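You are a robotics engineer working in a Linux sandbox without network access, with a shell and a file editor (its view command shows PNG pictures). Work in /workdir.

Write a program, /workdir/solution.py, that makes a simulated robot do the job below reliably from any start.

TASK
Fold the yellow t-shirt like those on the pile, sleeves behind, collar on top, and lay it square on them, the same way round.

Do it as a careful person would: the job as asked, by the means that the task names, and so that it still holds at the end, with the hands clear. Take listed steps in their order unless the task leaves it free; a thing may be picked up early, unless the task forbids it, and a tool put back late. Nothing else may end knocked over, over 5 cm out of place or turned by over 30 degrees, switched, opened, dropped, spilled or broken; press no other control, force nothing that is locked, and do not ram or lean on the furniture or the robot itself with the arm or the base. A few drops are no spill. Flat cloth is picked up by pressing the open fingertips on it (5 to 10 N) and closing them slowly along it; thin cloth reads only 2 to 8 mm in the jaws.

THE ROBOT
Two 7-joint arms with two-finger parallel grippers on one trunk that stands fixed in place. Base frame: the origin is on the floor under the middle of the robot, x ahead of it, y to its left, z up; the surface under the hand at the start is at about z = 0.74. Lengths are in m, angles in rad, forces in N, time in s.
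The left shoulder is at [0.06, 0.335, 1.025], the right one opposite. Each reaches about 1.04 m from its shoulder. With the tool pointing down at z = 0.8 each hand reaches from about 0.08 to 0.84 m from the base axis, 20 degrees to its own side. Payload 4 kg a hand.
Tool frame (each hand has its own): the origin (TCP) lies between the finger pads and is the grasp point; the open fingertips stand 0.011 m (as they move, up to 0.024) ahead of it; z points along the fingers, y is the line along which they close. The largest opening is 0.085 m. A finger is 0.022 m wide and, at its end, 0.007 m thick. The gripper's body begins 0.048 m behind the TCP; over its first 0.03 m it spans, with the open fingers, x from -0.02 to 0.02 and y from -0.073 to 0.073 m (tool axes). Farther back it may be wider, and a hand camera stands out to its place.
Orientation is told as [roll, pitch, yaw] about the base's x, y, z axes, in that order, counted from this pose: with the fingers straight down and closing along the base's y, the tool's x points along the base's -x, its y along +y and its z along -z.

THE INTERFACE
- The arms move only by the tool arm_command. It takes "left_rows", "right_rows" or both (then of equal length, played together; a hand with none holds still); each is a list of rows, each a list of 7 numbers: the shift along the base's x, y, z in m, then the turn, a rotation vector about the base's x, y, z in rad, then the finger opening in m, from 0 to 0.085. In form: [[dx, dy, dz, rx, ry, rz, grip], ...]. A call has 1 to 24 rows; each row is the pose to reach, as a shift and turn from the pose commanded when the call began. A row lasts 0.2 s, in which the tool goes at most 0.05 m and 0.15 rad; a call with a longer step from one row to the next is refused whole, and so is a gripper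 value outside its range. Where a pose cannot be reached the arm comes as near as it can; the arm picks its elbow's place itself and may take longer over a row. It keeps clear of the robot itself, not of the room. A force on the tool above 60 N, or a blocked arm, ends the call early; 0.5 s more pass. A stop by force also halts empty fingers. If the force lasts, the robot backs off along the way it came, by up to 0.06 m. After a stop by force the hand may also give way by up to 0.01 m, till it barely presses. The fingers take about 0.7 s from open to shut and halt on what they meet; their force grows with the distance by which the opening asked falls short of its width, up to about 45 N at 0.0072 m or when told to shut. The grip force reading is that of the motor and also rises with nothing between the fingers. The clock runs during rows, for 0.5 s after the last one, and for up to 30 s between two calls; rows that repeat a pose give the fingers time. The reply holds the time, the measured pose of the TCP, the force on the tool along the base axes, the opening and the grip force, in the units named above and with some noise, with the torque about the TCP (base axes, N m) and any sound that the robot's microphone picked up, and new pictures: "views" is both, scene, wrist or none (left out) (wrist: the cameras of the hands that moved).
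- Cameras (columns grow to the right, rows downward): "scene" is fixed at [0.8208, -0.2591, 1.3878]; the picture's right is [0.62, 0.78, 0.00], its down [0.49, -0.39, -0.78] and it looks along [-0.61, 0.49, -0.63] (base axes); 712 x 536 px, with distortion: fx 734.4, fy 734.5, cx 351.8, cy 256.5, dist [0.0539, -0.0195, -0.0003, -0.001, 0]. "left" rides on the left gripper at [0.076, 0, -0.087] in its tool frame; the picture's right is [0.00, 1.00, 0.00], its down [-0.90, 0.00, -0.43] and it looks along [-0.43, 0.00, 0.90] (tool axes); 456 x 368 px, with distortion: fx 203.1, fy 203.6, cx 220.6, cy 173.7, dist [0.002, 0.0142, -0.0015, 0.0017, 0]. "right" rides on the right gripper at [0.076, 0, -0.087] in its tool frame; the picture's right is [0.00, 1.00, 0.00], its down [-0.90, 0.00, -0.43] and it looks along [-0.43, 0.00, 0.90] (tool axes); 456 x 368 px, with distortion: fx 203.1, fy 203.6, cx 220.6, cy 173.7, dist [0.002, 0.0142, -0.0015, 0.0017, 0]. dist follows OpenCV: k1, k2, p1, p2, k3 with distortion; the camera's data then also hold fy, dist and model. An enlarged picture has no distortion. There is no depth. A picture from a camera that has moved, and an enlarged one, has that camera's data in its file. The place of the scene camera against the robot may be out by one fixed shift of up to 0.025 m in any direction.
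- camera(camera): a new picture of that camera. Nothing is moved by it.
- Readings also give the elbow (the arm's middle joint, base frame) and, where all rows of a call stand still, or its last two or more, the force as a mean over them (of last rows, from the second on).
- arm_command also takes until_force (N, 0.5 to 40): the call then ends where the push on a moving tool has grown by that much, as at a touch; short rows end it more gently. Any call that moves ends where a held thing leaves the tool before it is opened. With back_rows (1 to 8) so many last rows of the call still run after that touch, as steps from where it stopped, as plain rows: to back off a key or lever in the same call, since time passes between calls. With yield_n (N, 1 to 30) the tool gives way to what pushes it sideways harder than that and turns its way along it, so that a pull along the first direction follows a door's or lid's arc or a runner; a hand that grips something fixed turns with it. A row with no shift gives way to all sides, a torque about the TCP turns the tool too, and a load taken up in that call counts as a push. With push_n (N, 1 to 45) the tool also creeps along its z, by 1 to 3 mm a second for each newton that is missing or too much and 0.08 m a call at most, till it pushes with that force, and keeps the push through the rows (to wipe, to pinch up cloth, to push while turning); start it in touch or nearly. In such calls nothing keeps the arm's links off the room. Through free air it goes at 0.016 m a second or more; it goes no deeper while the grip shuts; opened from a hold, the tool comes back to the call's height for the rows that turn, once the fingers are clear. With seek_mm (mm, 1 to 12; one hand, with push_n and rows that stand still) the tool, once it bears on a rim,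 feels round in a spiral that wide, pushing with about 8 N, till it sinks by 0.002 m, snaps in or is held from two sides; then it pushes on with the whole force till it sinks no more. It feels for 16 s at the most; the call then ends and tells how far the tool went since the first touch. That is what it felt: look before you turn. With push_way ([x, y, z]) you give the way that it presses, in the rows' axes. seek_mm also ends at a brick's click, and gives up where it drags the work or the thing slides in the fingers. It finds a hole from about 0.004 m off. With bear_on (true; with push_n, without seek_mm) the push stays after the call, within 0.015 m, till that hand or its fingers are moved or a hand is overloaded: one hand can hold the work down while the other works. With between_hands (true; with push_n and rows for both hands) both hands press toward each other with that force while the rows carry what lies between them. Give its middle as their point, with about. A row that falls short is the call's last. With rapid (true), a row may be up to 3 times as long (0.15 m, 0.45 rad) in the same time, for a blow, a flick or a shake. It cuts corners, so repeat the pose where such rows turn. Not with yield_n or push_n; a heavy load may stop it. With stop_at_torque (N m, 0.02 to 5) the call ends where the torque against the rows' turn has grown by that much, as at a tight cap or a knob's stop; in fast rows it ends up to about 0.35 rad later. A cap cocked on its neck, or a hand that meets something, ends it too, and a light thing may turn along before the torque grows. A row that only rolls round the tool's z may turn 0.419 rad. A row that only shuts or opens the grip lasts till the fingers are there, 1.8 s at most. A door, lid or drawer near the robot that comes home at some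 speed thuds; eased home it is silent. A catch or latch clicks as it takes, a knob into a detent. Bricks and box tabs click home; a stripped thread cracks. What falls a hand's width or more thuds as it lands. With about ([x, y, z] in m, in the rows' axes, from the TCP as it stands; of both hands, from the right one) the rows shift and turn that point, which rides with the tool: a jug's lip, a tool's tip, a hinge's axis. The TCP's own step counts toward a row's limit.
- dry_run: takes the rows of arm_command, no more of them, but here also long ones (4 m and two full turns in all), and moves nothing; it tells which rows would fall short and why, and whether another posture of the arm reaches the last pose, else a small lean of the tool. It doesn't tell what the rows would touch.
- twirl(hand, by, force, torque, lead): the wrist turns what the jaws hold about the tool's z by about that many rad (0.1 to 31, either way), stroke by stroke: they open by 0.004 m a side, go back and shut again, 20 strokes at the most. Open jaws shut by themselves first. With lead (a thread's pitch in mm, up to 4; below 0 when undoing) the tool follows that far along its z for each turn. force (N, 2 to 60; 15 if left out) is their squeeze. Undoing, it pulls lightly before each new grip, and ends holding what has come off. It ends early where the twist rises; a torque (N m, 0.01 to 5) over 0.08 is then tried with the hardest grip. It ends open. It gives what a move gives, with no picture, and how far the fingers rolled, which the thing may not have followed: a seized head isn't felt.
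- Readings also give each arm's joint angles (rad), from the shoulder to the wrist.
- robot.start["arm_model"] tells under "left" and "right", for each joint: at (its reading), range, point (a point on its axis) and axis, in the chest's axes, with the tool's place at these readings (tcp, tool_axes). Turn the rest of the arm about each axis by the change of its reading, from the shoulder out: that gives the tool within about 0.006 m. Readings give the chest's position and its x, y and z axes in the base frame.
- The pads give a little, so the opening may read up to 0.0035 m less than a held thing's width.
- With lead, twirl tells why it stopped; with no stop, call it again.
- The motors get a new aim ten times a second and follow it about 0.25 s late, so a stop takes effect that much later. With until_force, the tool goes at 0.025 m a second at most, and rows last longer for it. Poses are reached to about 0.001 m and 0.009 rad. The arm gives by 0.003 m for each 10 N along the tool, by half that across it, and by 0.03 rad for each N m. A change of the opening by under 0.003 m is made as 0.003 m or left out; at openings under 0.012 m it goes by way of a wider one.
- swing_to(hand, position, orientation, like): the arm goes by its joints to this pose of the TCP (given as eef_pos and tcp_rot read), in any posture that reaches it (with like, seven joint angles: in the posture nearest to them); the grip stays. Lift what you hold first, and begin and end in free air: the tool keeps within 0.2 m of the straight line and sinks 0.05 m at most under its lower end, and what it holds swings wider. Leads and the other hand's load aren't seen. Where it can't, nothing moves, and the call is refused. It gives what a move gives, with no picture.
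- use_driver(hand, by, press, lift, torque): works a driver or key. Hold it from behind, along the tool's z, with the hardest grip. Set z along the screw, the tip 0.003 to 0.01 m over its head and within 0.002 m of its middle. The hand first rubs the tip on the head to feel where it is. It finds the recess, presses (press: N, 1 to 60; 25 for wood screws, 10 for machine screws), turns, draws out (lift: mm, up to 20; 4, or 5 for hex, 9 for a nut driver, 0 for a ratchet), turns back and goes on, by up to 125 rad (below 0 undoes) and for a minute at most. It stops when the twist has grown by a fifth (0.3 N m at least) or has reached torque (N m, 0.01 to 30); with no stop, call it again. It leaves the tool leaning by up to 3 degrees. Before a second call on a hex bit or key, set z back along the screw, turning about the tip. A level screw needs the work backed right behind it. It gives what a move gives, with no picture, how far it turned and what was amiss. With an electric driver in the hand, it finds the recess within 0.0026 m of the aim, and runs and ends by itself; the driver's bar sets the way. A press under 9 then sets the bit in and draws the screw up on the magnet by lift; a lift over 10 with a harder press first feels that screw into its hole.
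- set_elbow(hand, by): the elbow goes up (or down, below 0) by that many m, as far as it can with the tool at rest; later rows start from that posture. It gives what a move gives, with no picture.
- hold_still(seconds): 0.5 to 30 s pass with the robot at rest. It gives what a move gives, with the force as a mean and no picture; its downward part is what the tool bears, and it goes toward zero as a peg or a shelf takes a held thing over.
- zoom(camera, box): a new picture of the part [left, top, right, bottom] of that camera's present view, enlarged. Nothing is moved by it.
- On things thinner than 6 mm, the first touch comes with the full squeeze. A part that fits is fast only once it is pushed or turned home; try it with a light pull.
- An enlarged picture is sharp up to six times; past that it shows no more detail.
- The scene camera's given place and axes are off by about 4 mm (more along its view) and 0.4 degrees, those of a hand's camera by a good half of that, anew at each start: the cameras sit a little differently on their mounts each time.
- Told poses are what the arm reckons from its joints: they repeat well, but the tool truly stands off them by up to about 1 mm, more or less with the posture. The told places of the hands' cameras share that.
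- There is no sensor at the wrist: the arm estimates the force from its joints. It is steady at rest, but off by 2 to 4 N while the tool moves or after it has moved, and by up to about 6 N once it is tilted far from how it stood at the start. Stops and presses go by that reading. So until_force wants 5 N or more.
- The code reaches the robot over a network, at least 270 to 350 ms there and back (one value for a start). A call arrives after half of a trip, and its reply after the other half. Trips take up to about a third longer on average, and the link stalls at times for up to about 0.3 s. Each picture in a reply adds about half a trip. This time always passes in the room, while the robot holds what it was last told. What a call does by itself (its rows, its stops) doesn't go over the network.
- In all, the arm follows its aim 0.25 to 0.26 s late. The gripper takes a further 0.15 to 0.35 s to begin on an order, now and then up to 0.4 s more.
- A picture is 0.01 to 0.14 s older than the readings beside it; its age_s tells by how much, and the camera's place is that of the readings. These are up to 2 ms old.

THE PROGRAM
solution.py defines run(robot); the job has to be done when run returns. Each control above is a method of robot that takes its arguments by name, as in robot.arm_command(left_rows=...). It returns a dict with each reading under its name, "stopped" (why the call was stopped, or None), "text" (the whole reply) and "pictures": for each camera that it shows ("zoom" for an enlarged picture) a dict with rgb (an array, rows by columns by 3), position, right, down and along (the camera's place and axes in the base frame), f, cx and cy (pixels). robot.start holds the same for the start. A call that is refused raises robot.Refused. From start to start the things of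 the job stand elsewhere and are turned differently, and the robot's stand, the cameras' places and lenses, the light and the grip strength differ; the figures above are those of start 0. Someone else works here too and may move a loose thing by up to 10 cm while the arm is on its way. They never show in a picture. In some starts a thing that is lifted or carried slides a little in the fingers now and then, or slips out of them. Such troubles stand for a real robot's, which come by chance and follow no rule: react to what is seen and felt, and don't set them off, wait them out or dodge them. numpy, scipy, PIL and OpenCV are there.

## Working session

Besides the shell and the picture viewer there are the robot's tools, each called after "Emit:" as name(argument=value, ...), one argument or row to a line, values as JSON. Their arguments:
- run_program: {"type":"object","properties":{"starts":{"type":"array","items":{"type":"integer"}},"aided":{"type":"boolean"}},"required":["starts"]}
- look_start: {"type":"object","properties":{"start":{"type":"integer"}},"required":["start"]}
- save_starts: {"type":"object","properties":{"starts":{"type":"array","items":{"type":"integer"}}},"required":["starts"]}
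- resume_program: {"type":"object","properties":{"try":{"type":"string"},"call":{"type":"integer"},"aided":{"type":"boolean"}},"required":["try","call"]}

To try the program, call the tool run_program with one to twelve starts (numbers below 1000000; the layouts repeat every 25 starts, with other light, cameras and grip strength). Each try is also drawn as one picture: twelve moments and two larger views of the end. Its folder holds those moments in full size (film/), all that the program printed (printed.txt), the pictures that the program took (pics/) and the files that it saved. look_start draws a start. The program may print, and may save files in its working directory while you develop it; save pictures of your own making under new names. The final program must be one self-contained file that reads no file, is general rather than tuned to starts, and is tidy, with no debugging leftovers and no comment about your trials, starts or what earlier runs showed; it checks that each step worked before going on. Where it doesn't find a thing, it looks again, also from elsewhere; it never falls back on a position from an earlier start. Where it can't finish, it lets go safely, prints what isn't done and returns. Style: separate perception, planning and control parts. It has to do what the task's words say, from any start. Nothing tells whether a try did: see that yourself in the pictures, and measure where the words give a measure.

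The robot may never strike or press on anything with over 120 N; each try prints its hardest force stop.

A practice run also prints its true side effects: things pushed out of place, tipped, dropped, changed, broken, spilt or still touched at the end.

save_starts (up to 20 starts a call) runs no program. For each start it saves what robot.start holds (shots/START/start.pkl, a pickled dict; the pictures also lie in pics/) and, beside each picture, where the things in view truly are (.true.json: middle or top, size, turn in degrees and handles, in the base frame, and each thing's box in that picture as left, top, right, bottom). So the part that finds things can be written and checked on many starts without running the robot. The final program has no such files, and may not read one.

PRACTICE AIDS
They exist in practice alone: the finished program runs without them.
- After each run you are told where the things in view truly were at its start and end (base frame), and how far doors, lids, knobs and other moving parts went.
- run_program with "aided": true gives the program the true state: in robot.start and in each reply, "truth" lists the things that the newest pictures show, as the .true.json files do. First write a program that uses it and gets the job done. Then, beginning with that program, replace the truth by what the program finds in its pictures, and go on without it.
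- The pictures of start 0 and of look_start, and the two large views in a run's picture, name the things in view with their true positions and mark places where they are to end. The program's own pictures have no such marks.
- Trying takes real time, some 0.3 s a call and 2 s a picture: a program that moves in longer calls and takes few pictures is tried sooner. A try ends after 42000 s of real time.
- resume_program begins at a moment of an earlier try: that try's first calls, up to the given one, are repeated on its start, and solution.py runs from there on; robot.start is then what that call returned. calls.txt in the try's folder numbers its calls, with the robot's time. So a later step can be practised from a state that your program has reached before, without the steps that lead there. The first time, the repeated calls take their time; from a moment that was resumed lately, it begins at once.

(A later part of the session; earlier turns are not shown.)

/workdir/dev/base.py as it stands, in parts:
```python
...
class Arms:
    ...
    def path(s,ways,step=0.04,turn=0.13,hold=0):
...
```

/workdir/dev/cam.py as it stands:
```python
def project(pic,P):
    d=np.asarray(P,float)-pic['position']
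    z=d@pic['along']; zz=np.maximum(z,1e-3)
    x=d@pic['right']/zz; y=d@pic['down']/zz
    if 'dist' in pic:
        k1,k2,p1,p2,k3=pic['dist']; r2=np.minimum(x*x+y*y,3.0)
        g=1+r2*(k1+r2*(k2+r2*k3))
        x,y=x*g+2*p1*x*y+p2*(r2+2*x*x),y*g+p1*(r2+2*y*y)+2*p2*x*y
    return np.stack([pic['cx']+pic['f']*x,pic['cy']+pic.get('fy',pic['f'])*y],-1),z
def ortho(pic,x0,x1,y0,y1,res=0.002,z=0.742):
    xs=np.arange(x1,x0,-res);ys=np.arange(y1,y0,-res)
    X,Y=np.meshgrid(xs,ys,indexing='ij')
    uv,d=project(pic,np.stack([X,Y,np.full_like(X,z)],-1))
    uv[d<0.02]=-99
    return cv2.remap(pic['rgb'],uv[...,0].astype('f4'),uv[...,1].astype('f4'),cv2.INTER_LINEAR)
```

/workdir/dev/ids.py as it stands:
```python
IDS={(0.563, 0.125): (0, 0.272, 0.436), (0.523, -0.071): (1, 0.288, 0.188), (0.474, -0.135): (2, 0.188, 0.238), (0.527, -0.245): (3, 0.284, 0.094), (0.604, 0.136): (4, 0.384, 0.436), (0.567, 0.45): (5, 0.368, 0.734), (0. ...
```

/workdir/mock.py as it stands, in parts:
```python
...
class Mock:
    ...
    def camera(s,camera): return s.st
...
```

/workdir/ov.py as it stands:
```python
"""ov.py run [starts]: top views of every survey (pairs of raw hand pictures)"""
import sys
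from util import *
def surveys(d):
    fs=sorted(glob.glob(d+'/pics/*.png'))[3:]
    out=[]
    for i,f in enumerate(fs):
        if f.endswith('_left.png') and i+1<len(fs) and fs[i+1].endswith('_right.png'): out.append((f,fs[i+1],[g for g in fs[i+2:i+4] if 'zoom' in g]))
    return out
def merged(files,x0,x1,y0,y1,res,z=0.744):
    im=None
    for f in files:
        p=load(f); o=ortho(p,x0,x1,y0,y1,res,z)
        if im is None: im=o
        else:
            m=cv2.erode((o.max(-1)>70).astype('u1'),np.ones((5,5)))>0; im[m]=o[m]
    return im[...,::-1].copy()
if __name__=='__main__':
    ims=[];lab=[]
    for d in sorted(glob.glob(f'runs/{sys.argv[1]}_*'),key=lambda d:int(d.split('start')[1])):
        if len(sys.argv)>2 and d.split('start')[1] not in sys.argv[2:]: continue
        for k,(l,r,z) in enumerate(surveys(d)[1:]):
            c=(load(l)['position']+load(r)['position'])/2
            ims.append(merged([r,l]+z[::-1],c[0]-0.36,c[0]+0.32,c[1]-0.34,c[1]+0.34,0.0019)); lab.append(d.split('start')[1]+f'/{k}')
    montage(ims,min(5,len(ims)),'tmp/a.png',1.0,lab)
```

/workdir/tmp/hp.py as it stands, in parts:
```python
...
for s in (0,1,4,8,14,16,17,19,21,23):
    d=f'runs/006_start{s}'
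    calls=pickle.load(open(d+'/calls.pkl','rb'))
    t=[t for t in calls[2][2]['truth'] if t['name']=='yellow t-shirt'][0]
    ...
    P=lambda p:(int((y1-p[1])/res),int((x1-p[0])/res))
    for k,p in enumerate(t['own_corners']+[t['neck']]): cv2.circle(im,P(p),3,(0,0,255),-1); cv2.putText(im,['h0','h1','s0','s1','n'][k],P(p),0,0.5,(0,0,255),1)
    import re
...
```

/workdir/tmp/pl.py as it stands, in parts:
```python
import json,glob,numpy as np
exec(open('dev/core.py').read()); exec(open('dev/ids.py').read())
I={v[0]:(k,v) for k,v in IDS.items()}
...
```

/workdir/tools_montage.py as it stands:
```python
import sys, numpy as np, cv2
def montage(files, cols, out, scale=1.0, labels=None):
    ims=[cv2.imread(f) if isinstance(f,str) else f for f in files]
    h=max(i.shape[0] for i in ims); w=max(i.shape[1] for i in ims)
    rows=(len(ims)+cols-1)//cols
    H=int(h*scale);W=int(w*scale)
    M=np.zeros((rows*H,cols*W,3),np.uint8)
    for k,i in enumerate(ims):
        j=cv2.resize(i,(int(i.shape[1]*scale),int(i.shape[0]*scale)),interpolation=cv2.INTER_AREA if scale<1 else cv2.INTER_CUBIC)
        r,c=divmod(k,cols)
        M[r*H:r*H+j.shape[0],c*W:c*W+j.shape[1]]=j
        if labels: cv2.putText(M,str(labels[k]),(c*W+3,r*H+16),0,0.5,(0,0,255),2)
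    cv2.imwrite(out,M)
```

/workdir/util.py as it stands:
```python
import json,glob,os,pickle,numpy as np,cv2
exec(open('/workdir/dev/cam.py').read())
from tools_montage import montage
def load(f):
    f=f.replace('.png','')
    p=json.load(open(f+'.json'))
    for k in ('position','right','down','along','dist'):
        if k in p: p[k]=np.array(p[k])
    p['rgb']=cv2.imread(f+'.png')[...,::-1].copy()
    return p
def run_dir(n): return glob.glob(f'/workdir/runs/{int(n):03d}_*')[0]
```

Emit:
run_program(
  starts=[1,2,3,5,6,7,9,12,13,16,18,19],
  aided=true,
)

```text
start 1: the program ran to its end; ended at 46 s after 14 calls; force stops 0; side effects: none; picture: runs/008_start1/film.png
truly, at the start (base frame, m): yellow t-shirt middle [0.523, -0.071, 0.775], its own corners (two of the hem, then the upper outer ends) [[0.444, -0.078, 0.742], [0.517, -0.047, 0.742], [0.556, -0.166, 0.741], [0.453, -0.009, 0.743]], the middle of its top edge [0.624, -0.107, 0.742], 18% lying open
truly, at the end (base frame, m): yellow t-shirt middle [0.523, -0.071, 0.775], its own corners (two of the hem, then the upper outer ends) [[0.444, -0.078, 0.742], [0.517, -0.047, 0.742], [0.556, -0.166, 0.741], [0.453, -0.009, 0.743]], the middle of its top edge [0.624, -0.107, 0.742], 18% lying open; folded yellow t-shirt middle [0.516, -0.701, 0.771], turned -86.0 degrees; folded yellow t-shirt middle [0.527, -0.694, 0.75], turned -89.0 degrees
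[ 0.525 -0.693] 1 [True, True, True] [[0.062, 0.023, 1.046], [0.006, 0.002, 1.025]]

start 2: the program ran to its end; ended at 42 s after 14 calls; force stops 0; side effects: none; picture: runs/008_start2/film.png
truly, at the start (base frame, m): yellow t-shirt middle [0.474, -0.135, 0.775], its own corners (two of the hem, then the upper outer ends) [[0.395, -0.122, 0.742], [0.474, -0.11, 0.742], [0.482, -0.235, 0.741], [0.422, -0.057, 0.743]], the middle of its top edge [0.562, -0.195, 0.742], 18% lying open; folded yellow t-shirt middle [0.426, -0.615, 0.771], turned -103.0 degrees; folded yellow t-shirt middle [0.436, -0.617, 0.75], turned -106.0 degrees
truly, at the end (base frame, m): yellow t-shirt middle [0.474, -0.135, 0.775], its own corners (two of the hem, then the upper outer ends) [[0.395, -0.122, 0.742], [0.474, -0.11, 0.742], [0.482, -0.235, 0.741], [0.422, -0.057, 0.743]], the middle of its top edge [0.562, -0.195, 0.742], 18% lying open; folded yellow t-shirt middle [0.426, -0.615, 0.771], turned -103.0 degrees; folded yellow t-shirt middle [0.436, -0.617, 0.75], turned -106.0 degrees
[ 0.435 -0.614] -14 [True, True, True] [[0.001, 0.001, 1.027], [0.001, 0.002, 0.907]]

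start 3: the program ran to its end; ended at 46 s after 14 calls; force stops 0; side effects: none; picture: runs/008_start3/film.png
truly, at the start (base frame, m): yellow t-shirt middle [0.527, -0.245, 0.775], its own corners (two of the hem, then the upper outer ends) [[0.449, -0.266, 0.742], [0.516, -0.224, 0.742], [0.575, -0.334, 0.741], [0.447, -0.196, 0.743]], the middle of its top edge [0.631, -0.264, 0.742], 18% lying open
truly, at the end (base frame, m): yellow t-shirt middle [0.527, -0.245, 0.775], its own corners (two of the hem, then the upper outer ends) [[0.449, -0.266, 0.742], [0.516, -0.224, 0.742], [0.575, -0.334, 0.741], [0.447, -0.196, 0.743]], the middle of its top edge [0.631, -0.264, 0.742], 18% lying open; folded yellow t-shirt middle [0.493, -0.828, 0.771], turned -99.0 degrees; folded yellow t-shirt middle [0.502, -0.833, 0.75], turned -101.0 degrees
[ 0.497 -0.815] -9 [True, True, True] [[0.226, 0.148, 1.019], [0.234, 0.171, 1.036]]

start 5: the program ran to its end; ended at 39 s after 14 calls; force stops 0; side effects: none; picture: runs/008_start5/film.png
truly, at the start (base frame, m): yellow t-shirt middle [0.567, 0.45, 0.775], its own corners (two of the hem, then the upper outer ends) [[0.488, 0.458, 0.742], [0.565, 0.474, 0.742], [0.581, 0.35, 0.741], [0.51, 0.524, 0.743]], the middle of its top edge [0.659, 0.395, 0.742], 18% lying open; folded yellow t-shirt middle [0.679, -0.139, 0.771], turned -95.0 degrees; folded yellow t-shirt middle [0.688, -0.141, 0.75], turned -98.0 degrees
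truly, at the end (base frame, m): yellow t-shirt middle [0.567, 0.45, 0.775], its own corners (two of the hem, then the upper outer ends) [[0.488, 0.458, 0.742], [0.565, 0.474, 0.742], [0.581, 0.35, 0.741], [0.51, 0.524, 0.743]], the middle of its top edge [0.659, 0.395, 0.742], 18% lying open; folded yellow t-shirt middle [0.679, -0.139, 0.771], turned -95.0 degrees; folded yellow t-shirt middle [0.688, -0.141, 0.75], turned -98.0 degrees
[ 0.677 -0.126] -5 [True, True, True] [[0.002, 0.002, 0.838], [0.001, 0.001, 0.663]]

start 6: the program ran to its end; ended at 43 s after 14 calls; force stops 0; side effects: none; picture: runs/008_start6/film.png
truly, at the start (base frame, m): yellow t-shirt middle [0.621, -0.036, 0.775], its own corners (two of the hem, then the upper outer ends) [[0.55, 0.001, 0.742], [0.628, -0.013, 0.742], [0.597, -0.134, 0.741], [0.595, 0.054, 0.743]], the middle of its top edge [0.686, -0.12, 0.742], 18% lying open
truly, at the end (base frame, m): yellow t-shirt middle [0.621, -0.036, 0.775], its own corners (two of the hem, then the upper outer ends) [[0.55, 0.001, 0.742], [0.628, -0.013, 0.742], [0.597, -0.134, 0.741], [0.595, 0.054, 0.743]], the middle of its top edge [0.686, -0.12, 0.742], 18% lying open; folded yellow t-shirt middle [0.637, -0.656, 0.771], turned -87.0 degrees; folded yellow t-shirt middle [0.647, -0.65, 0.75], turned -90.0 degrees
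[ 0.634 -0.651] 2 [True, True, True] [[0.099, 0.062, 1.042], [0.002, 0.002, 1.032]]

start 7: the program ran to its end; ended at 41 s after 14 calls; force stops 0; side effects: none; picture: runs/008_start7/film.png
truly, at the start (base frame, m): yellow t-shirt middle [0.398, -0.117, 0.775], its own corners (two of the hem, then the upper outer ends) [[0.327, -0.08, 0.742], [0.405, -0.094, 0.742], [0.373, -0.215, 0.741], [0.373, -0.026, 0.743]], the middle of its top edge [0.462, -0.202, 0.742], 18% lying open; folded yellow t-shirt middle [0.536, -0.659, 0.771], turned -76.0 degrees
truly, at the end (base frame, m): yellow t-shirt middle [0.398, -0.117, 0.775], its own corners (two of the hem, then the upper outer ends) [[0.327, -0.08, 0.742], [0.405, -0.094, 0.742], [0.373, -0.215, 0.741], [0.373, -0.026, 0.743]], the middle of its top edge [0.462, -0.202, 0.742], 18% lying open; folded yellow t-shirt middle [0.536, -0.659, 0.771], turned -76.0 degrees; folded yellow t-shirt middle [0.546, -0.646, 0.75], turned -78.0 degrees
[ 0.54  -0.651] 13 [True, True, True] [[0.004, 0.0, 1.044], [0.001, 0.001, 1.009]]

start 9: the program ran to its end; ended at 45 s after 14 calls; force stops 0; side effects: none; picture: runs/008_start9/film.png
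truly, at the start (base frame, m): yellow t-shirt middle [0.532, -0.112, 0.775], its own corners (two of the hem, then the upper outer ends) [[0.456, -0.137, 0.742], [0.52, -0.091, 0.742], [0.585, -0.198, 0.741], [0.449, -0.067, 0.743]], the middle of its top edge [0.637, -0.126, 0.742], 18% lying open
truly, at the end (base frame, m): yellow t-shirt middle [0.532, -0.112, 0.775], its own corners (two of the hem, then the upper outer ends) [[0.456, -0.137, 0.742], [0.52, -0.091, 0.742], [0.585, -0.198, 0.741], [0.449, -0.067, 0.743]], the middle of its top edge [0.637, -0.126, 0.742], 18% lying open; folded yellow t-shirt middle [0.484, -0.726, 0.771], turned -90.0 degrees; folded yellow t-shirt middle [0.493, -0.722, 0.75], turned -93.0 degrees
[ 0.491 -0.717] 0 [True, True, True] [[0.072, 0.022, 1.045], [0.004, 0.001, 1.034]]

start 12: the program ran to its end; ended at 45 s after 14 calls; force stops 0; side effects: none; picture: runs/008_start12/film.png
truly, at the start (base frame, m): yellow t-shirt middle [0.608, -0.041, 0.775], its own corners (two of the hem, then the upper outer ends) [[0.529, -0.025, 0.742], [0.608, -0.017, 0.742], [0.611, -0.142, 0.741], [0.558, 0.039, 0.743]], the middle of its top edge [0.693, -0.105, 0.742], 18% lying open
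truly, at the end (base frame, m): yellow t-shirt middle [0.608, -0.041, 0.775], its own corners (two of the hem, then the upper outer ends) [[0.529, -0.025, 0.742], [0.608, -0.017, 0.742], [0.611, -0.142, 0.741], [0.558, 0.039, 0.743]], the middle of its top edge [0.693, -0.105, 0.742], 18% lying open; folded yellow t-shirt middle [0.679, -0.568, 0.771], turned -93.0 degrees; folded yellow t-shirt middle [0.688, -0.568, 0.75], turned -95.0 degrees
[ 0.675 -0.568] -2 [True, True, True] [[0.062, 0.022, 1.045], [0.0, 0.001, 0.978]]

start 13: the program ran to its end; ended at 47 s after 14 calls; force stops 0; side effects: none; picture: runs/008_start13/film.png
truly, at the start (base frame, m): yellow t-shirt middle [0.473, -0.043, 0.775], its own corners (two of the hem, then the upper outer ends) [[0.393, -0.048, 0.742], [0.467, -0.019, 0.742], [0.503, -0.139, 0.741], [0.404, 0.021, 0.743]], the middle of its top edge [0.572, -0.082, 0.742], 18% lying open; folded yellow t-shirt middle [0.517, -0.749, 0.771], turned -60.0 degrees; folded yellow t-shirt middle [0.523, -0.74, 0.75], turned -62.0 degrees
truly, at the end (base frame, m): yellow t-shirt middle [0.473, -0.043, 0.775], its own corners (two of the hem, then the upper outer ends) [[0.393, -0.048, 0.742], [0.467, -0.019, 0.742], [0.503, -0.139, 0.741], [0.404, 0.021, 0.743]], the middle of its top edge [0.572, -0.082, 0.742], 18% lying open; folded yellow t-shirt middle [0.517, -0.749, 0.771], turned -60.0 degrees; folded yellow t-shirt middle [0.523, -0.74, 0.75], turned -62.0 degrees
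[ 0.522 -0.74 ] 27 [True, True, True] [[0.034, 0.0, 1.048], [0.269, 0.228, 1.048]]

start 16: the program ran to its end; ended at 43 s after 14 calls; force stops 0; side effects: none; picture: runs/008_start16/film.png
truly, at the start (base frame, m): yellow t-shirt middle [0.562, -0.183, 0.775], its own corners (two of the hem, then the upper outer ends) [[0.482, -0.187, 0.742], [0.556, -0.159, 0.742], [0.59, -0.28, 0.741], [0.494, -0.118, 0.743]], the middle of its top edge [0.66, -0.223, 0.742], 18% lying open
truly, at the end (base frame, m): yellow t-shirt middle [0.562, -0.183, 0.775], its own corners (two of the hem, then the upper outer ends) [[0.482, -0.187, 0.742], [0.556, -0.159, 0.742], [0.59, -0.28, 0.741], [0.494, -0.118, 0.743]], the middle of its top edge [0.66, -0.223, 0.742], 18% lying open; folded yellow t-shirt middle [0.659, -0.673, 0.771], turned -119.0 degrees; folded yellow t-shirt middle [0.669, -0.669, 0.75], turned -122.0 degrees
[ 0.657 -0.664] -29 [True, True, True] [[0.227, 0.169, 1.021], [0.034, 0.001, 1.044]]

start 18: the program ran to its end; ended at 44 s after 14 calls; force stops 0; side effects: none; picture: runs/008_start18/film.png
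truly, at the start (base frame, m): yellow t-shirt middle [0.621, -0.224, 0.775], its own corners (two of the hem, then the upper outer ends) [[0.541, -0.226, 0.742], [0.616, -0.2, 0.742], [0.648, -0.321, 0.741], [0.554, -0.158, 0.743]], the middle of its top edge [0.719, -0.266, 0.742], 18% lying open
truly, at the end (base frame, m): yellow t-shirt middle [0.621, -0.224, 0.775], its own corners (two of the hem, then the upper outer ends) [[0.541, -0.226, 0.742], [0.616, -0.2, 0.742], [0.648, -0.321, 0.741], [0.554, -0.158, 0.743]], the middle of its top edge [0.719, -0.266, 0.742], 18% lying open; folded yellow t-shirt middle [0.623, -0.69, 0.771], turned -62.0 degrees; folded yellow t-shirt middle [0.629, -0.681, 0.75], turned -65.0 degrees
[ 0.618 -0.678] 27 [True, True, True] [[0.034, 0.001, 1.047], [0.186, 0.142, 1.048]]

start 19: the program ran to its end; ended at 44 s after 14 calls; force stops 0; side effects: none; picture: runs/008_start19/film.png
truly, at the start (base frame, m): yellow t-shirt middle [0.544, -0.084, 0.775], its own corners (two of the hem, then the upper outer ends) [[0.464, -0.08, 0.742], [0.541, -0.06, 0.742], [0.562, -0.183, 0.741], [0.483, -0.012, 0.743]], the middle of its top edge [0.638, -0.134, 0.742], 18% lying open
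truly, at the end (base frame, m): yellow t-shirt middle [0.544, -0.084, 0.775], its own corners (two of the hem, then the upper outer ends) [[0.464, -0.08, 0.742], [0.541, -0.06, 0.742], [0.562, -0.183, 0.741], [0.483, -0.012, 0.743]], the middle of its top edge [0.638, -0.134, 0.742], 18% lying open; folded yellow t-shirt middle [0.551, -0.692, 0.771], turned -60.0 degrees; folded yellow t-shirt middle [0.557, -0.684, 0.75], turned -63.0 degrees
[ 0.553 -0.683] 29 [True, True, True] [[0.002, 0.001, 1.042], [0.098, 0.059, 1.049]]
```

```bash
cd /workdir; cat > tmp/hp2.py <<'E'
import sys; sys.path.insert(0,'/workdir')
from util import *
from ov import surveys
ims=[];lab=[]
def yel(rgb):
    rgb=rgb.astype('f4'); return (np.minimum(rgb[..., 0], rgb[..., 1]) - rgb[..., 2]) / (rgb.max(-1) + 10)
for s in (0,8,19):
    d=f'runs/006_start{s}'
    calls=pickle.load(open(d+'/calls.pkl','rb'))
    t=[t for t in calls[2][2]['truth'] if t['name']=='yellow t-shirt'][0]
    l,r,z=surveys(d)[0]; c=t['centre']
    x0,x1,y0,y1,res=c[0]-0.15,c[0]+0.15,c[1]-0.15,c[1]+0.15,0.0007
    L,R=load(z[0]),load(z[1])
    zs=np.arange(0.74,0.88,0.003); cost=[]
    for h in zs:
        a=ortho(L,x0,x1,y0,y1,res,h);b=ortho(R,x0,x1,y0,y1,res,h)
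        f=lambda i:(lambda g:cv2.GaussianBlur(g,(0,0),1.5)-cv2.GaussianBlur(g,(0,0),8))(np.log(i[...,:2].mean(-1).astype('f4')+10))
        A,B=f(a),f(b); G=lambda v:cv2.GaussianBlur(v,(0,0),7)
        ncc=G(A*B)/np.sqrt(G(A*A)*G(B*B)+1e-9)
        both=(yel(a)>0.25)&(yel(b)>0.25)
        cost.append(np.where(both,ncc,-1))
        if h==zs[0]: base=a; b2=b
    cost=np.array(cost); H=zs[cost.argmax(0)]; ok=cost.max(0)>0.3
    im=cv2.applyColorMap(np.clip((H-0.74)/0.10*255,0,255).astype('u1'),cv2.COLORMAP_JET); im[~ok]=0
    P=lambda p:(int((y1-p[1])/res),int((x1-p[0])/res))
    o=[base[...,::-1].copy(),b2[...,::-1].copy(),im]
    for i in o:
      for k,p in enumerate(t['own_corners']+[t['neck']]): cv2.circle(i,P(p),3,(255,255,255),-1); cv2.putText(i,['h0','h1','s0','s1','n'][k],P(p),0,0.5,(255,255,255),1)
    ims+=o
montage(ims,3,'tmp/a.png',1.0)
E
python tmp/hp2.py
```

```text
(no output)
```

View /workdir/tmp/a.png

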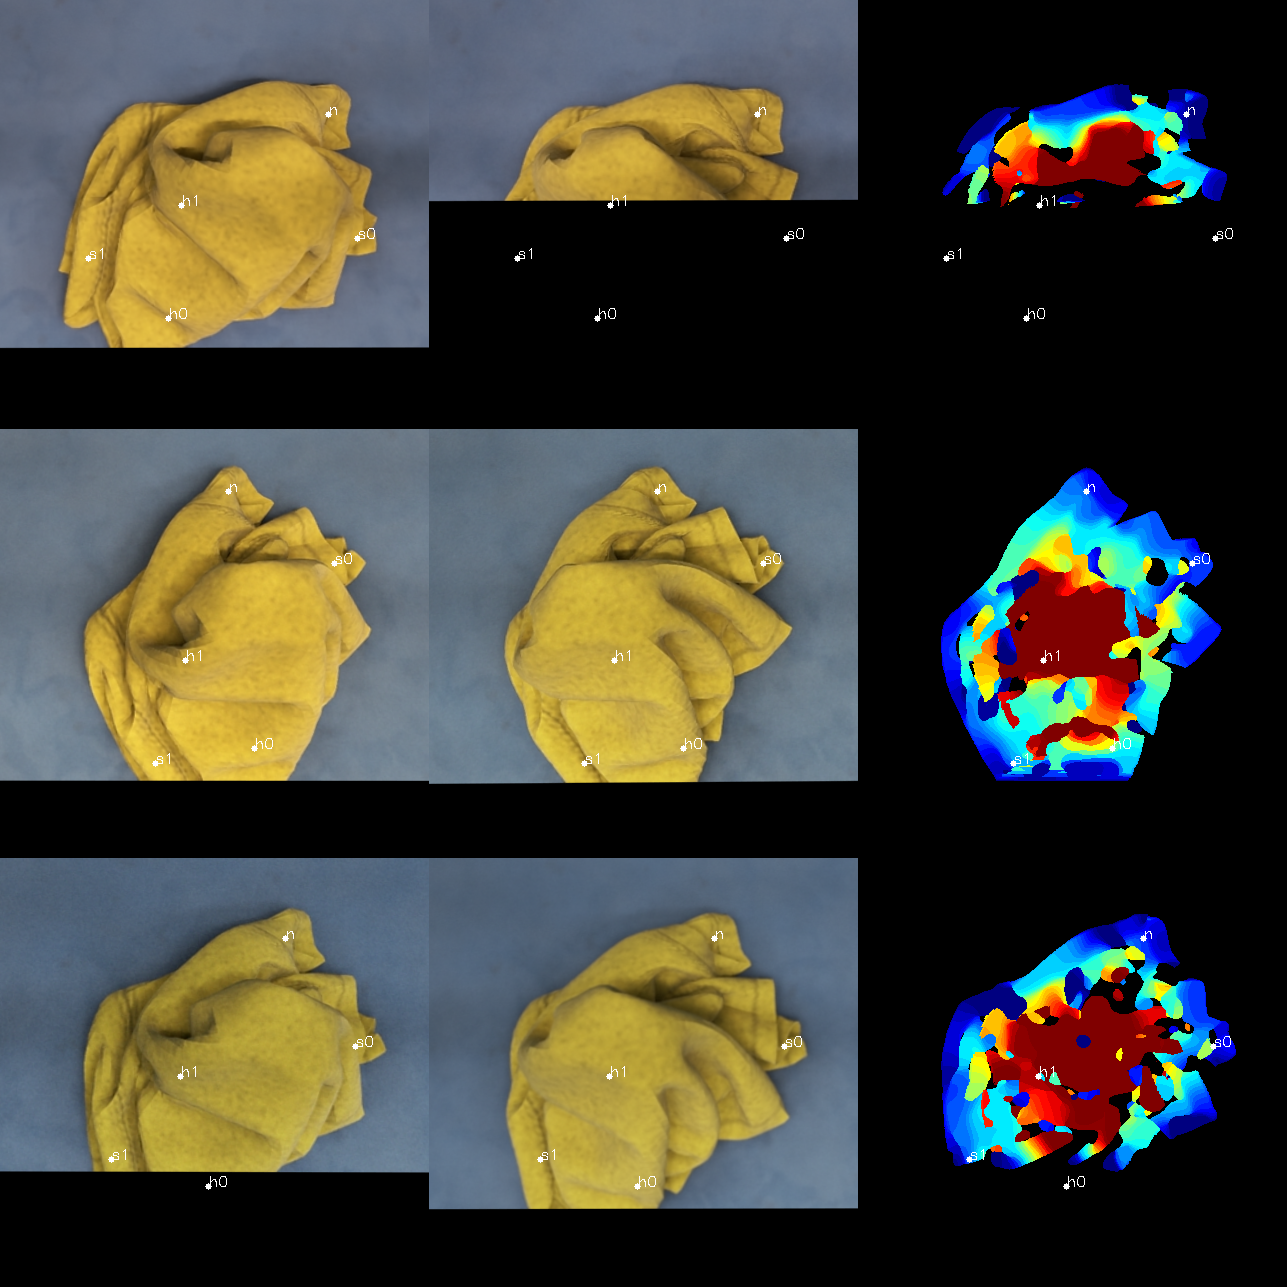

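```bash
cd /workdir; mkdir -p src; cat > src/a_base.py <<'E'
"""Fold a crumpled t-shirt and lay it on the pile of folded ones."""
from collections import namedtuple

import cv2
import numpy as np
from scipy.spatial.transform import Rotation

HANDS = ('left', 'right')
SIDE = {'left': 1, 'right': -1}
SHOULDER = {hand: np.array([0.06, 0.335 * SIDE[hand], 1.025]) for hand in HANDS}
TABLE_Z = 0.74
def note(*a): pass


# ======================================================================== geometry

def unit(v):
    v = np.asarray(v, float)
    return v / max(np.linalg.norm(v), 1e-9)


def distance(a, b):
    return float(np.linalg.norm(np.asarray(a, float) - b))


def at(xy, z):
    return np.array([xy[0], xy[1], z], float)


def across(v):
    """The vector a quarter turn to the left of v."""
    return np.array([-v[1], v[0]])


def heading(v):
    return float(np.degrees(np.arctan2(v[1], v[0])))


def direction(degrees):
    return np.array([np.cos(np.radians(degrees)), np.sin(np.radians(degrees))])


def wrap(degrees):
    return (degrees + 180) % 360 - 180


class Frame:
    """A frame on the table: u runs along the axis, v to its left."""

    def __init__(self, origin, axis):
        self.origin, self.axis = np.asarray(origin, float), unit(axis)
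        self.left = across(self.axis)
        self.heading = heading(self.axis)

    def point(self, u, v):
        return self.origin + u * self.axis + v * self.left

    def local(self, points):
        return (np.asarray(points) - self.origin) @ np.array([self.axis, self.left]).T

E
cat > src/b_see.py <<'E'

# ======================================================================== perception

CELL = 0.002
CORNER = np.array([1.20, 0.90])
SHAPE = (550, 1050)
GRID = CORNER - np.moveaxis(np.indices(SHAPE), 0, -1) * CELL

Table = namedtuple('Table', 'front left')
Box = namedtuple('Box', 'frame length width fill')
Edge = namedtuple('Edge', 'left right inward flaw')
Spread = namedtuple('Spread', 'frame length width outline')


def project(picture, points):
    """Pixel columns and rows of base-frame points, and their downward slope in the camera."""
    d = np.asarray(points, float) - picture['position']
    depth = np.maximum(d @ picture['along'], 1e-3)
    x, y = d @ picture['right'] / depth, d @ picture['down'] / depth
    slope = y
    if 'dist' in picture:
        k1, k2, p1, p2, k3 = picture['dist']
        r2 = np.minimum(x * x + y * y, 3.0)
        g = 1 + r2 * (k1 + r2 * (k2 + r2 * k3))
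        x, y = (x * g + 2 * p1 * x * y + p2 * (r2 + 2 * x * x),
                y * g + p1 * (r2 + 2 * y * y) + 2 * p2 * x * y)
    return picture['cx'] + picture['f'] * x, picture['cy'] + picture.get('fy', picture['f']) * y, slope


def top_view(picture, z, grid=GRID):
    """A hand camera's picture laid onto the plane at height z, and where it shows that plane."""
    u, v, slope = project(picture, np.dstack([grid, np.full(grid.shape[:2], z)]))
    rgb = cv2.remap(picture['rgb'], u.astype('f4'), v.astype('f4'), cv2.INTER_LINEAR).astype('f4')
    rows, columns = picture['rgb'].shape[:2]
    inside = (u > 1) & (u < columns - 2) & (v > 1) & (v < rows - 2)
    dull = (rgb.max(-1) < 75) | (np.ptp(rgb, axis=-1) < 0.2 * rgb.max(-1))
    fingers = (slope > 0.12) & dull | (slope > 0.6)
    return rgb, inside & (cv2.dilate(fingers.astype('u1'), np.ones((7, 7))) == 0)


def is_yellow(rgb):
    return np.minimum(rgb[..., 0], rgb[..., 1]) - rgb[..., 2] > 0.25 * (rgb.max(-1) + 10)


def is_blue(rgb):
    return np.minimum(rgb[..., 2] - rgb[..., 1], (rgb[..., 2] - rgb[..., 0]) / 2) > 0.05 * (rgb.max(-1) + 10)


def cloth_mask(pictures, z):
    """The cells at height z that are yellow in every picture that shows them."""
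    yes, no = np.zeros(SHAPE, bool), np.zeros(SHAPE, bool)
    for picture in pictures:
        rgb, seen = top_view(picture, z)
        yellow = is_yellow(rgb)
        yes |= seen & yellow
        no |= seen & ~yellow
    return cv2.morphologyEx((yes & ~no).astype('u1'), cv2.MORPH_OPEN, np.ones((3, 3)))


def area(outline):
    return cv2.contourArea(outline.astype('f4'))


def centre(outline):
    m = cv2.moments(outline.astype('f4'))
    return np.array([m['m10'], m['m01']]) / m['m00']


def outlines(mask, least=0.012):
    """The outlines of the larger patches, as points on the table in anticlockwise order."""
    found = [CORNER - c[:, 0, ::-1] * CELL for c in cv2.findContours(mask, cv2.RETR_EXTERNAL, cv2.CHAIN_APPROX_NONE)[0]]
    found = [c for c in found if area(c) > least]
    return [c if cv2.contourArea(c.astype('f4'), True) > 0 else c[::-1] for c in found]


def find_table(pictures):
    top = np.zeros(SHAPE, 'u1')
    for picture in pictures:
        rgb, seen = top_view(picture, TABLE_Z)
        top |= seen & is_blue(cv2.blur(rgb, (3, 3)))
    found = outlines(cv2.morphologyEx(top, cv2.MORPH_OPEN, np.ones((9, 9))), 0.2)
    if not found:
        return None
    x, y = max(found, key=area).T
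    return Table(float(np.median(x[x < x.min() + 0.02])), float(np.median(y[y > y.max() - 0.02])))


def fit_box(outline, axis):
    """The rectangle that most of an outline follows, with its u axis the one nearest to axis."""
    best = None
    for angle in heading(axis) + np.arange(-45, 45, 1.0):
        local = Frame((0, 0), direction(angle)).local(outline)
        low, high = np.percentile(local, [9, 91], axis=0)
        gaps = np.minimum(abs(local - low), abs(local - high)).min(1)
        cost = np.minimum(gaps, 0.012).mean()
        if best is None or cost < best[0]:
            best = cost, angle, low, high
    _, angle, low, high = best
    frame = Frame(Frame((0, 0), direction(angle)).point(*(low + high) / 2), direction(angle))
    length, width = high - low
    return Box(frame, length, width, area(outline) / np.prod(np.ptp(frame.local(outline), axis=0)))


def long_axis(outline):
    m = cv2.moments(outline.astype('f4'))
    return direction(np.degrees(np.arctan2(2 * m['mu11'], m['mu20'] - m['mu02'])) / 2)


def tip(outline, way, inset):
    """A point just inside the outline where it reaches farthest in a direction."""
    reach = outline @ way
    near = outline[reach > reach.max() - 0.005]
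    side = np.median(near @ across(way))
    return way * (reach.max() - inset) + across(way) * side


def straight_edges(outline):
    """Edges as wide as a hem with a corner at each end, the best first."""
    edges = {}
    count = len(outline)
    for angle in range(0, 360, 4):
        out = direction(angle)
        first, last = (int(np.argmax(outline @ (out + side * 0.6 * across(out)))) for side in (-1, 1))
        right, left = outline[first], outline[last]
        width = distance(left, right)
        if (first, last) in edges or not 0.22 < width < 0.41:
            continue
        frame = Frame((left + right) / 2, -across(left - right))
        local = frame.local(outline)
        along = local[np.arange(first, first + (last - first) % count + 1) % count]
        sides = [local[np.arange(start + 15 * step, start + 45 * step, step) % count] for start, step in ((first, -1), (last, 1))]
        flaw = (2 * np.abs(along[:, 0]).mean() + sum(np.abs(abs(s[:, 1]) - width / 2).mean() for s in sides) / 2
                + 0.25 * max(abs(width - 0.345) - 0.02, 0))
        edges[first, last] = Edge(left, right, -frame.axis, flaw)
    return sorted(edges.values(), key=lambda edge: edge.flaw)


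def measure_spread(outline, hem):
    """Axis and size of a shirt that lies out from its hem; the frame's origin is the collar's top."""
    frame = Frame((hem.left + hem.right) / 2, -hem.inward)
    for _ in range(2):
        u, v = frame.local(outline).T
        lines = []
        for side in (1, -1):
            on_side = (u < -0.03) & (u > -0.24) & (v * side > 0.08)
            if on_side.sum() < 20:
                return None
            lines.append(np.polyfit(u[on_side], v[on_side], 1))
        slope, offset = np.mean(lines, axis=0)
        width = float(np.polyval(lines[0] - lines[1], -0.13))
        frame = Frame(frame.point(0, offset), frame.axis + slope * frame.left)
    u, v = frame.local(outline).T
    middle = abs(v) < 0.08
    top, bottom = np.percentile(u[middle & (u < -0.1)], 10), np.median(u[middle & (u > -0.1)])
    return Spread(Frame(frame.point(top, 0), frame.axis), bottom - top, width, outline)

E
cat > tmp/t1.py <<'E'
import sys; sys.path.insert(0,'/workdir')
from util import *
from ov import surveys,merged
exec(open('src/a_base.py').read()); exec(open('src/b_see.py').read()); exec(open('dev/ids.py').read())
I={v[0]:v for v in IDS.values()}
for d in sorted(glob.glob('runs/008_*')):
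    fs=sorted(glob.glob(d+'/pics/*.png'))[3:]; P=[load(f) for f in fs]
    s=int(d.split('start')[1]); 
    b=[fit_box(o,(1,0)) for o in outlines(cloth_mask(P[:2],0.775))]
    c=[fit_box(o,(1,0)) for o in outlines(cloth_mask(P[2:3],0.775))]
    F=lambda b:(np.round(b.frame.origin,3).tolist(),round(b.frame.heading),round(b.length,3),round(b.width,3),round(b.fill,2))
    print(s,I[s][1:],np.round(find_table(P[:2]),3),[round(x.fill,2) for x in b],str(F(max(b,key=lambda b:b.fill))).replace('np.float64',''),str(F(max(c,key=lambda b:b.fill))).replace('np.float64',''))
ims=[]
for d in sorted(glob.glob('runs/006_*')):
    if d.endswith('13'): continue
    for k,(l,r,z) in enumerate(surveys(d)):
        P=[load(l),load(r)]; c=(P[0]['position']+P[1]['position'])[:2]/2
        o=min(outlines(cloth_mask(P,0.745)),key=lambda o:distance(centre(o),c))
        x1,y1=c[0]+0.32,c[1]+0.34; res=0.0025
        im=merged([r,l],c[0]-0.36,x1,c[1]-0.34,y1,res); Q=lambda p:(int((y1-p[1])/res),int((x1-p[0])/res))
        if k==0:
            a=long_axis(o); a=a*np.sign(a[1]); w=direction(heading(a)-44)
            for s in (1,-1): cv2.circle(im,Q(tip(o,w*s,0.008)),2,(0,0,255),-1)
            t=[t for t in pickle.load(open(d+'/calls.pkl','rb'))[2][2]['truth'] if t['name']=='yellow t-shirt'][0]['own_corners']
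            print(d,round(heading(a)),round(heading(w)-heading(np.subtract(t[3],t[2]))),np.round(Frame(t[2][:2],-w).local(tip(o,-w,0.008)),3),np.round(Frame(t[3][:2],w).local(tip(o,w,0.008)),3)); continue
        E=straight_edges(o)
        for e,col in zip(E[:3],[(0,0,255),(255,0,0),(0,255,0)]): cv2.line(im,Q(e.left),Q(e.right),col,1)
        txt=d.split('start')[1]+' '+' '.join(f'{e.flaw:.3f}' for e in E[:3])
        if E and k==2:
            s=measure_spread(o,E[0]); txt+=f' L{s.length:.3f} W{s.width:.3f}'; cv2.line(im,Q(s.frame.origin),Q(s.frame.point(s.length,0)),(255,255,255),1)
        cv2.putText(im,txt,(2,12),0,0.35,(255,255,255),1); ims.append(im)
montage(ims,6,'tmp/a.png',1.0)
E
python tmp/t1.py
```

```text
1 (0.288, 0.188) [0.302 0.192] [np.float64(0.79), np.float64(0.92)] ([0.525, -0.697], 2, (0.229), (0.215), (0.92)) ([0.524, -0.7], 2, (0.222), (0.205), (0.9))
12 (0.388, 0.34) [0.382 0.34 ] [np.float64(0.75), np.float64(0.91)] ([0.674, -0.568], -3, (0.224), (0.208), (0.91)) ([0.679, -0.572], -5, (0.218), (0.201), (0.9))
13 (0.186, 0.242) [0.192 0.244] [np.float64(0.79), np.float64(0.9)] ([0.523, -0.744], 28, (0.232), (0.214), (0.9)) ([0.523, -0.749], 28, (0.218), (0.203), (0.9))
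16 (0.336, 0.194) [0.346 0.19 ] [np.float64(0.75), np.float64(0.91)] ([0.658, -0.665], -30, (0.225), (0.208), (0.91)) ([0.663, -0.674], -31, (0.217), (0.203), (0.91))
18 (0.334, 0.142) [0.342 0.148] [np.float64(0.76), np.float64(0.91)] ([0.619, -0.68], 26, (0.229), (0.213), (0.91)) ([0.622, -0.687], 26, (0.219), (0.204), (0.91))
19 (0.282, 0.288) [0.296 0.292] [np.float64(0.78), np.float64(0.91)] ([0.553, -0.686], 27, (0.231), (0.212), (0.91)) ([0.555, -0.691], 27, (0.217), (0.204), (0.9))
2 (0.188, 0.238) [0.194 0.244] [np.float64(0.84), np.float64(0.76)] ([0.434, -0.614], -17, (0.221), (0.21), (0.84)) ([0.43, -0.619], -16, (0.219), (0.204), (0.9))
3 (0.284, 0.094) [0.298 0.09 ] [np.float64(0.91), np.float64(0.74)] ([0.498, -0.818], -10, (0.225), (0.22), (0.91)) ([0.496, -0.83], -11, (0.219), (0.204), (0.9))
5 (0.368, 0.734) [0.388 0.748] [np.float64(0.76), np.float64(0.91)] ([0.675, -0.139], -7, (0.223), (0.196), (0.91)) ([0.681, -0.139], -8, (0.217), (0.203), (0.9))
6 (0.386, 0.34) [0.384 0.338] [np.float64(0.78), np.float64(0.92)] ([0.634, -0.654], 2, (0.226), (0.213), (0.92)) ([0.637, -0.658], 1, (0.221), (0.204), (0.91))
7 (0.234, 0.19) [0.248 0.192] [np.float64(0.7), np.float64(0.91)] ([0.54, -0.654], 13, (0.228), (0.212), (0.91)) ([0.541, -0.658], 13, (0.22), (0.204), (0.91))
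9 (0.276, 0.19) [0.298 0.192] [np.float64(0.92), np.float64(0.79)] ([0.491, -0.719], -1, (0.225), (0.216), (0.92)) ([0.489, -0.724], -2, (0.222), (0.205), (0.9))
runs/006_start0 119 -19 [0.    0.003] [ 0.01  -0.022]
runs/006_start1 145 -22 [0.003 0.006] [ 0.011 -0.047]
runs/006_start14 161 -21 [0.004 0.003] [ 0.007 -0.04 ]
runs/006_start16 145 -20 [0.003 0.005] [ 0.008 -0.027]
runs/006_start17 119 -19 [0.001 0.006] [ 0.005 -0.03 ]
runs/006_start19 139 -20 [0.005 0.003] [ 0.007 -0.038]
runs/006_start21 127 -21 [-0.     0.007] [ 0.009 -0.036]
runs/006_start23 126 -19 [0.003 0.005] [ 0.011 -0.023]
runs/006_start24 117 -19 [0.    0.004] [ 0.009 -0.033]
runs/006_start4 130 -19 [-0.001  0.003] [ 0.014 -0.035]
runs/006_start8 160 -22 [0.004 0.003] [ 0.011 -0.037]
```

View /workdir/tmp/a.png

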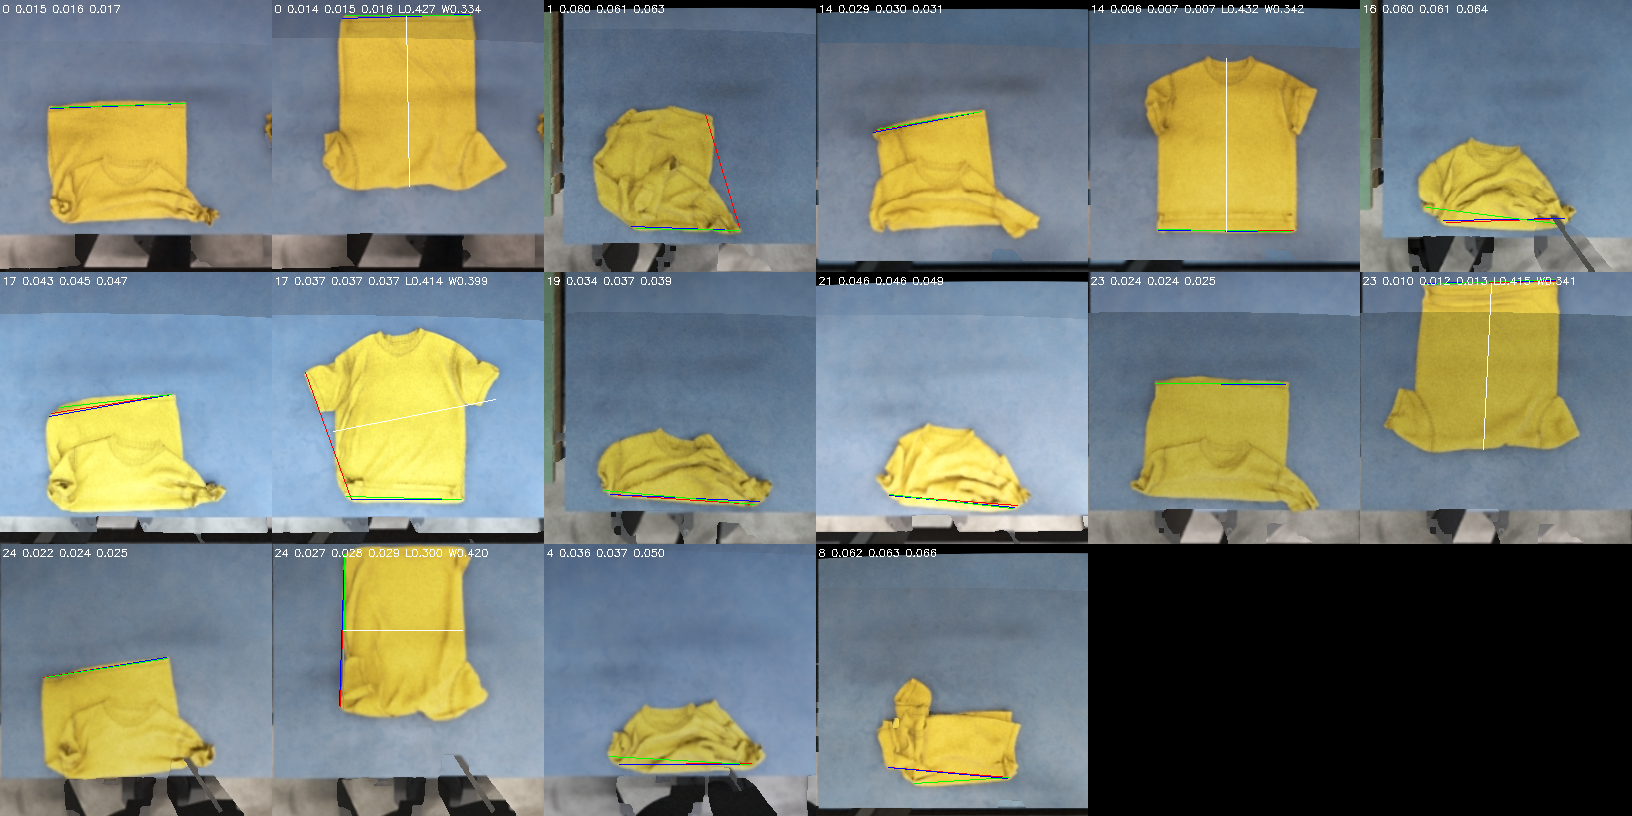

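```bash
cd /workdir; cat > tmp/t2.py <<'E'
import sys; sys.path.insert(0,'/workdir')
from util import *
from ov import surveys,merged
exec(open('src/a_base.py').read()); exec(open('src/b_see.py').read())
T={2:[(0.426,-0.615,-103),(0.436,-0.617,-106)],13:[(0.517,-0.749,-60),(0.523,-0.74,-62)],6:[(0.637,-0.656,-87),(0.647,-0.65,-90)]}
ims=[]
for s,tr in T.items():
    fs=sorted(glob.glob(f'runs/008_start{s}/pics/*.png'))[3:]; p=load(fs[3]); c=tr[0]; res=0.0007
    x1,y1=c[0]+0.18,c[1]+0.18
    im=ortho(p,c[0]-0.18,x1,c[1]-0.18,y1,res,0.777)[...,::-1].copy(); Q=lambda p:(int((y1-p[1])/res),int((x1-p[0])/res))
    for t,col in zip(tr,[(0,0,255),(255,0,0)]):
        F=Frame(t[:2],direction(t[2]+90)); cv2.polylines(im,[np.array([Q(F.point(a*0.122,b*0.1075)) for a,b in((1,1),(1,-1),(-1,-1),(-1,1))])],True,col,1)
    ims.append(im)
montage(ims,3,'tmp/a.png',1.0)
for d in sorted(glob.glob('runs/006_*')):
    if d.endswith('13'): continue
    l,r,z=surveys(d)[0]; P=[load(l),load(r)]; c=(P[0]['position']+P[1]['position'])[:2]/2
    o=min(outlines(cloth_mask(P,0.745)),key=lambda o:distance(centre(o),c))
    t=[t for t in pickle.load(open(d+'/calls.pkl','rb'))[2][2]['truth'] if t['name']=='yellow t-shirt'][0]['own_corners']
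    a=long_axis(o); a=a*np.sign(a[1]); out=[]
    for ang in (-20,-28,-36):
        w=direction(heading(a)+ang); out+=[np.round(1000*Frame(t[2][:2],-w).local(tip(o,-w,0.008))).astype(int),np.round(1000*Frame(t[3][:2],w).local(tip(o,w,0.008))).astype(int),'|']
    print(*out)
E
python tmp/t2.py
```

```text
[ 4 32] [15 28] | [-1 15] [10 20] | [0 5] [ 6 -2] |
[ 6 22] [10 18] | [ 5 10] [7 1] | [4 7] [  7 -21] |
[ 6 18] [ 7 17] | [4 8] [5 6] | [4 6] [  5 -17] |
[ 6 16] [14 25] | [4 7] [10 18] | [3 6] [8 5] |
[ 4 38] [ 9 26] | [2 7] [ 4 12] | [1 6] [ 4 -7] |
[ 6 15] [10 23] | [5 4] [ 6 11] | [5 5] [ 6 -8] |
[ 3 18] [10 22] | [1 8] [8 9] | [0 7] [  7 -18] |
[ 6 18] [13 28] | [4 5] [8 8] | [3 5] [ 7 -5] |
[ 2 24] [13 25] | [ 0 12] [ 8 13] | [0 4] [ 8 -8] |
[ 1 25] [16 26] | [-1  9] [12  8] | [-1  6] [ 11 -12] |
[ 5 12] [13 21] | [4 5] [10 10] | [3 3] [  9 -11] |
```

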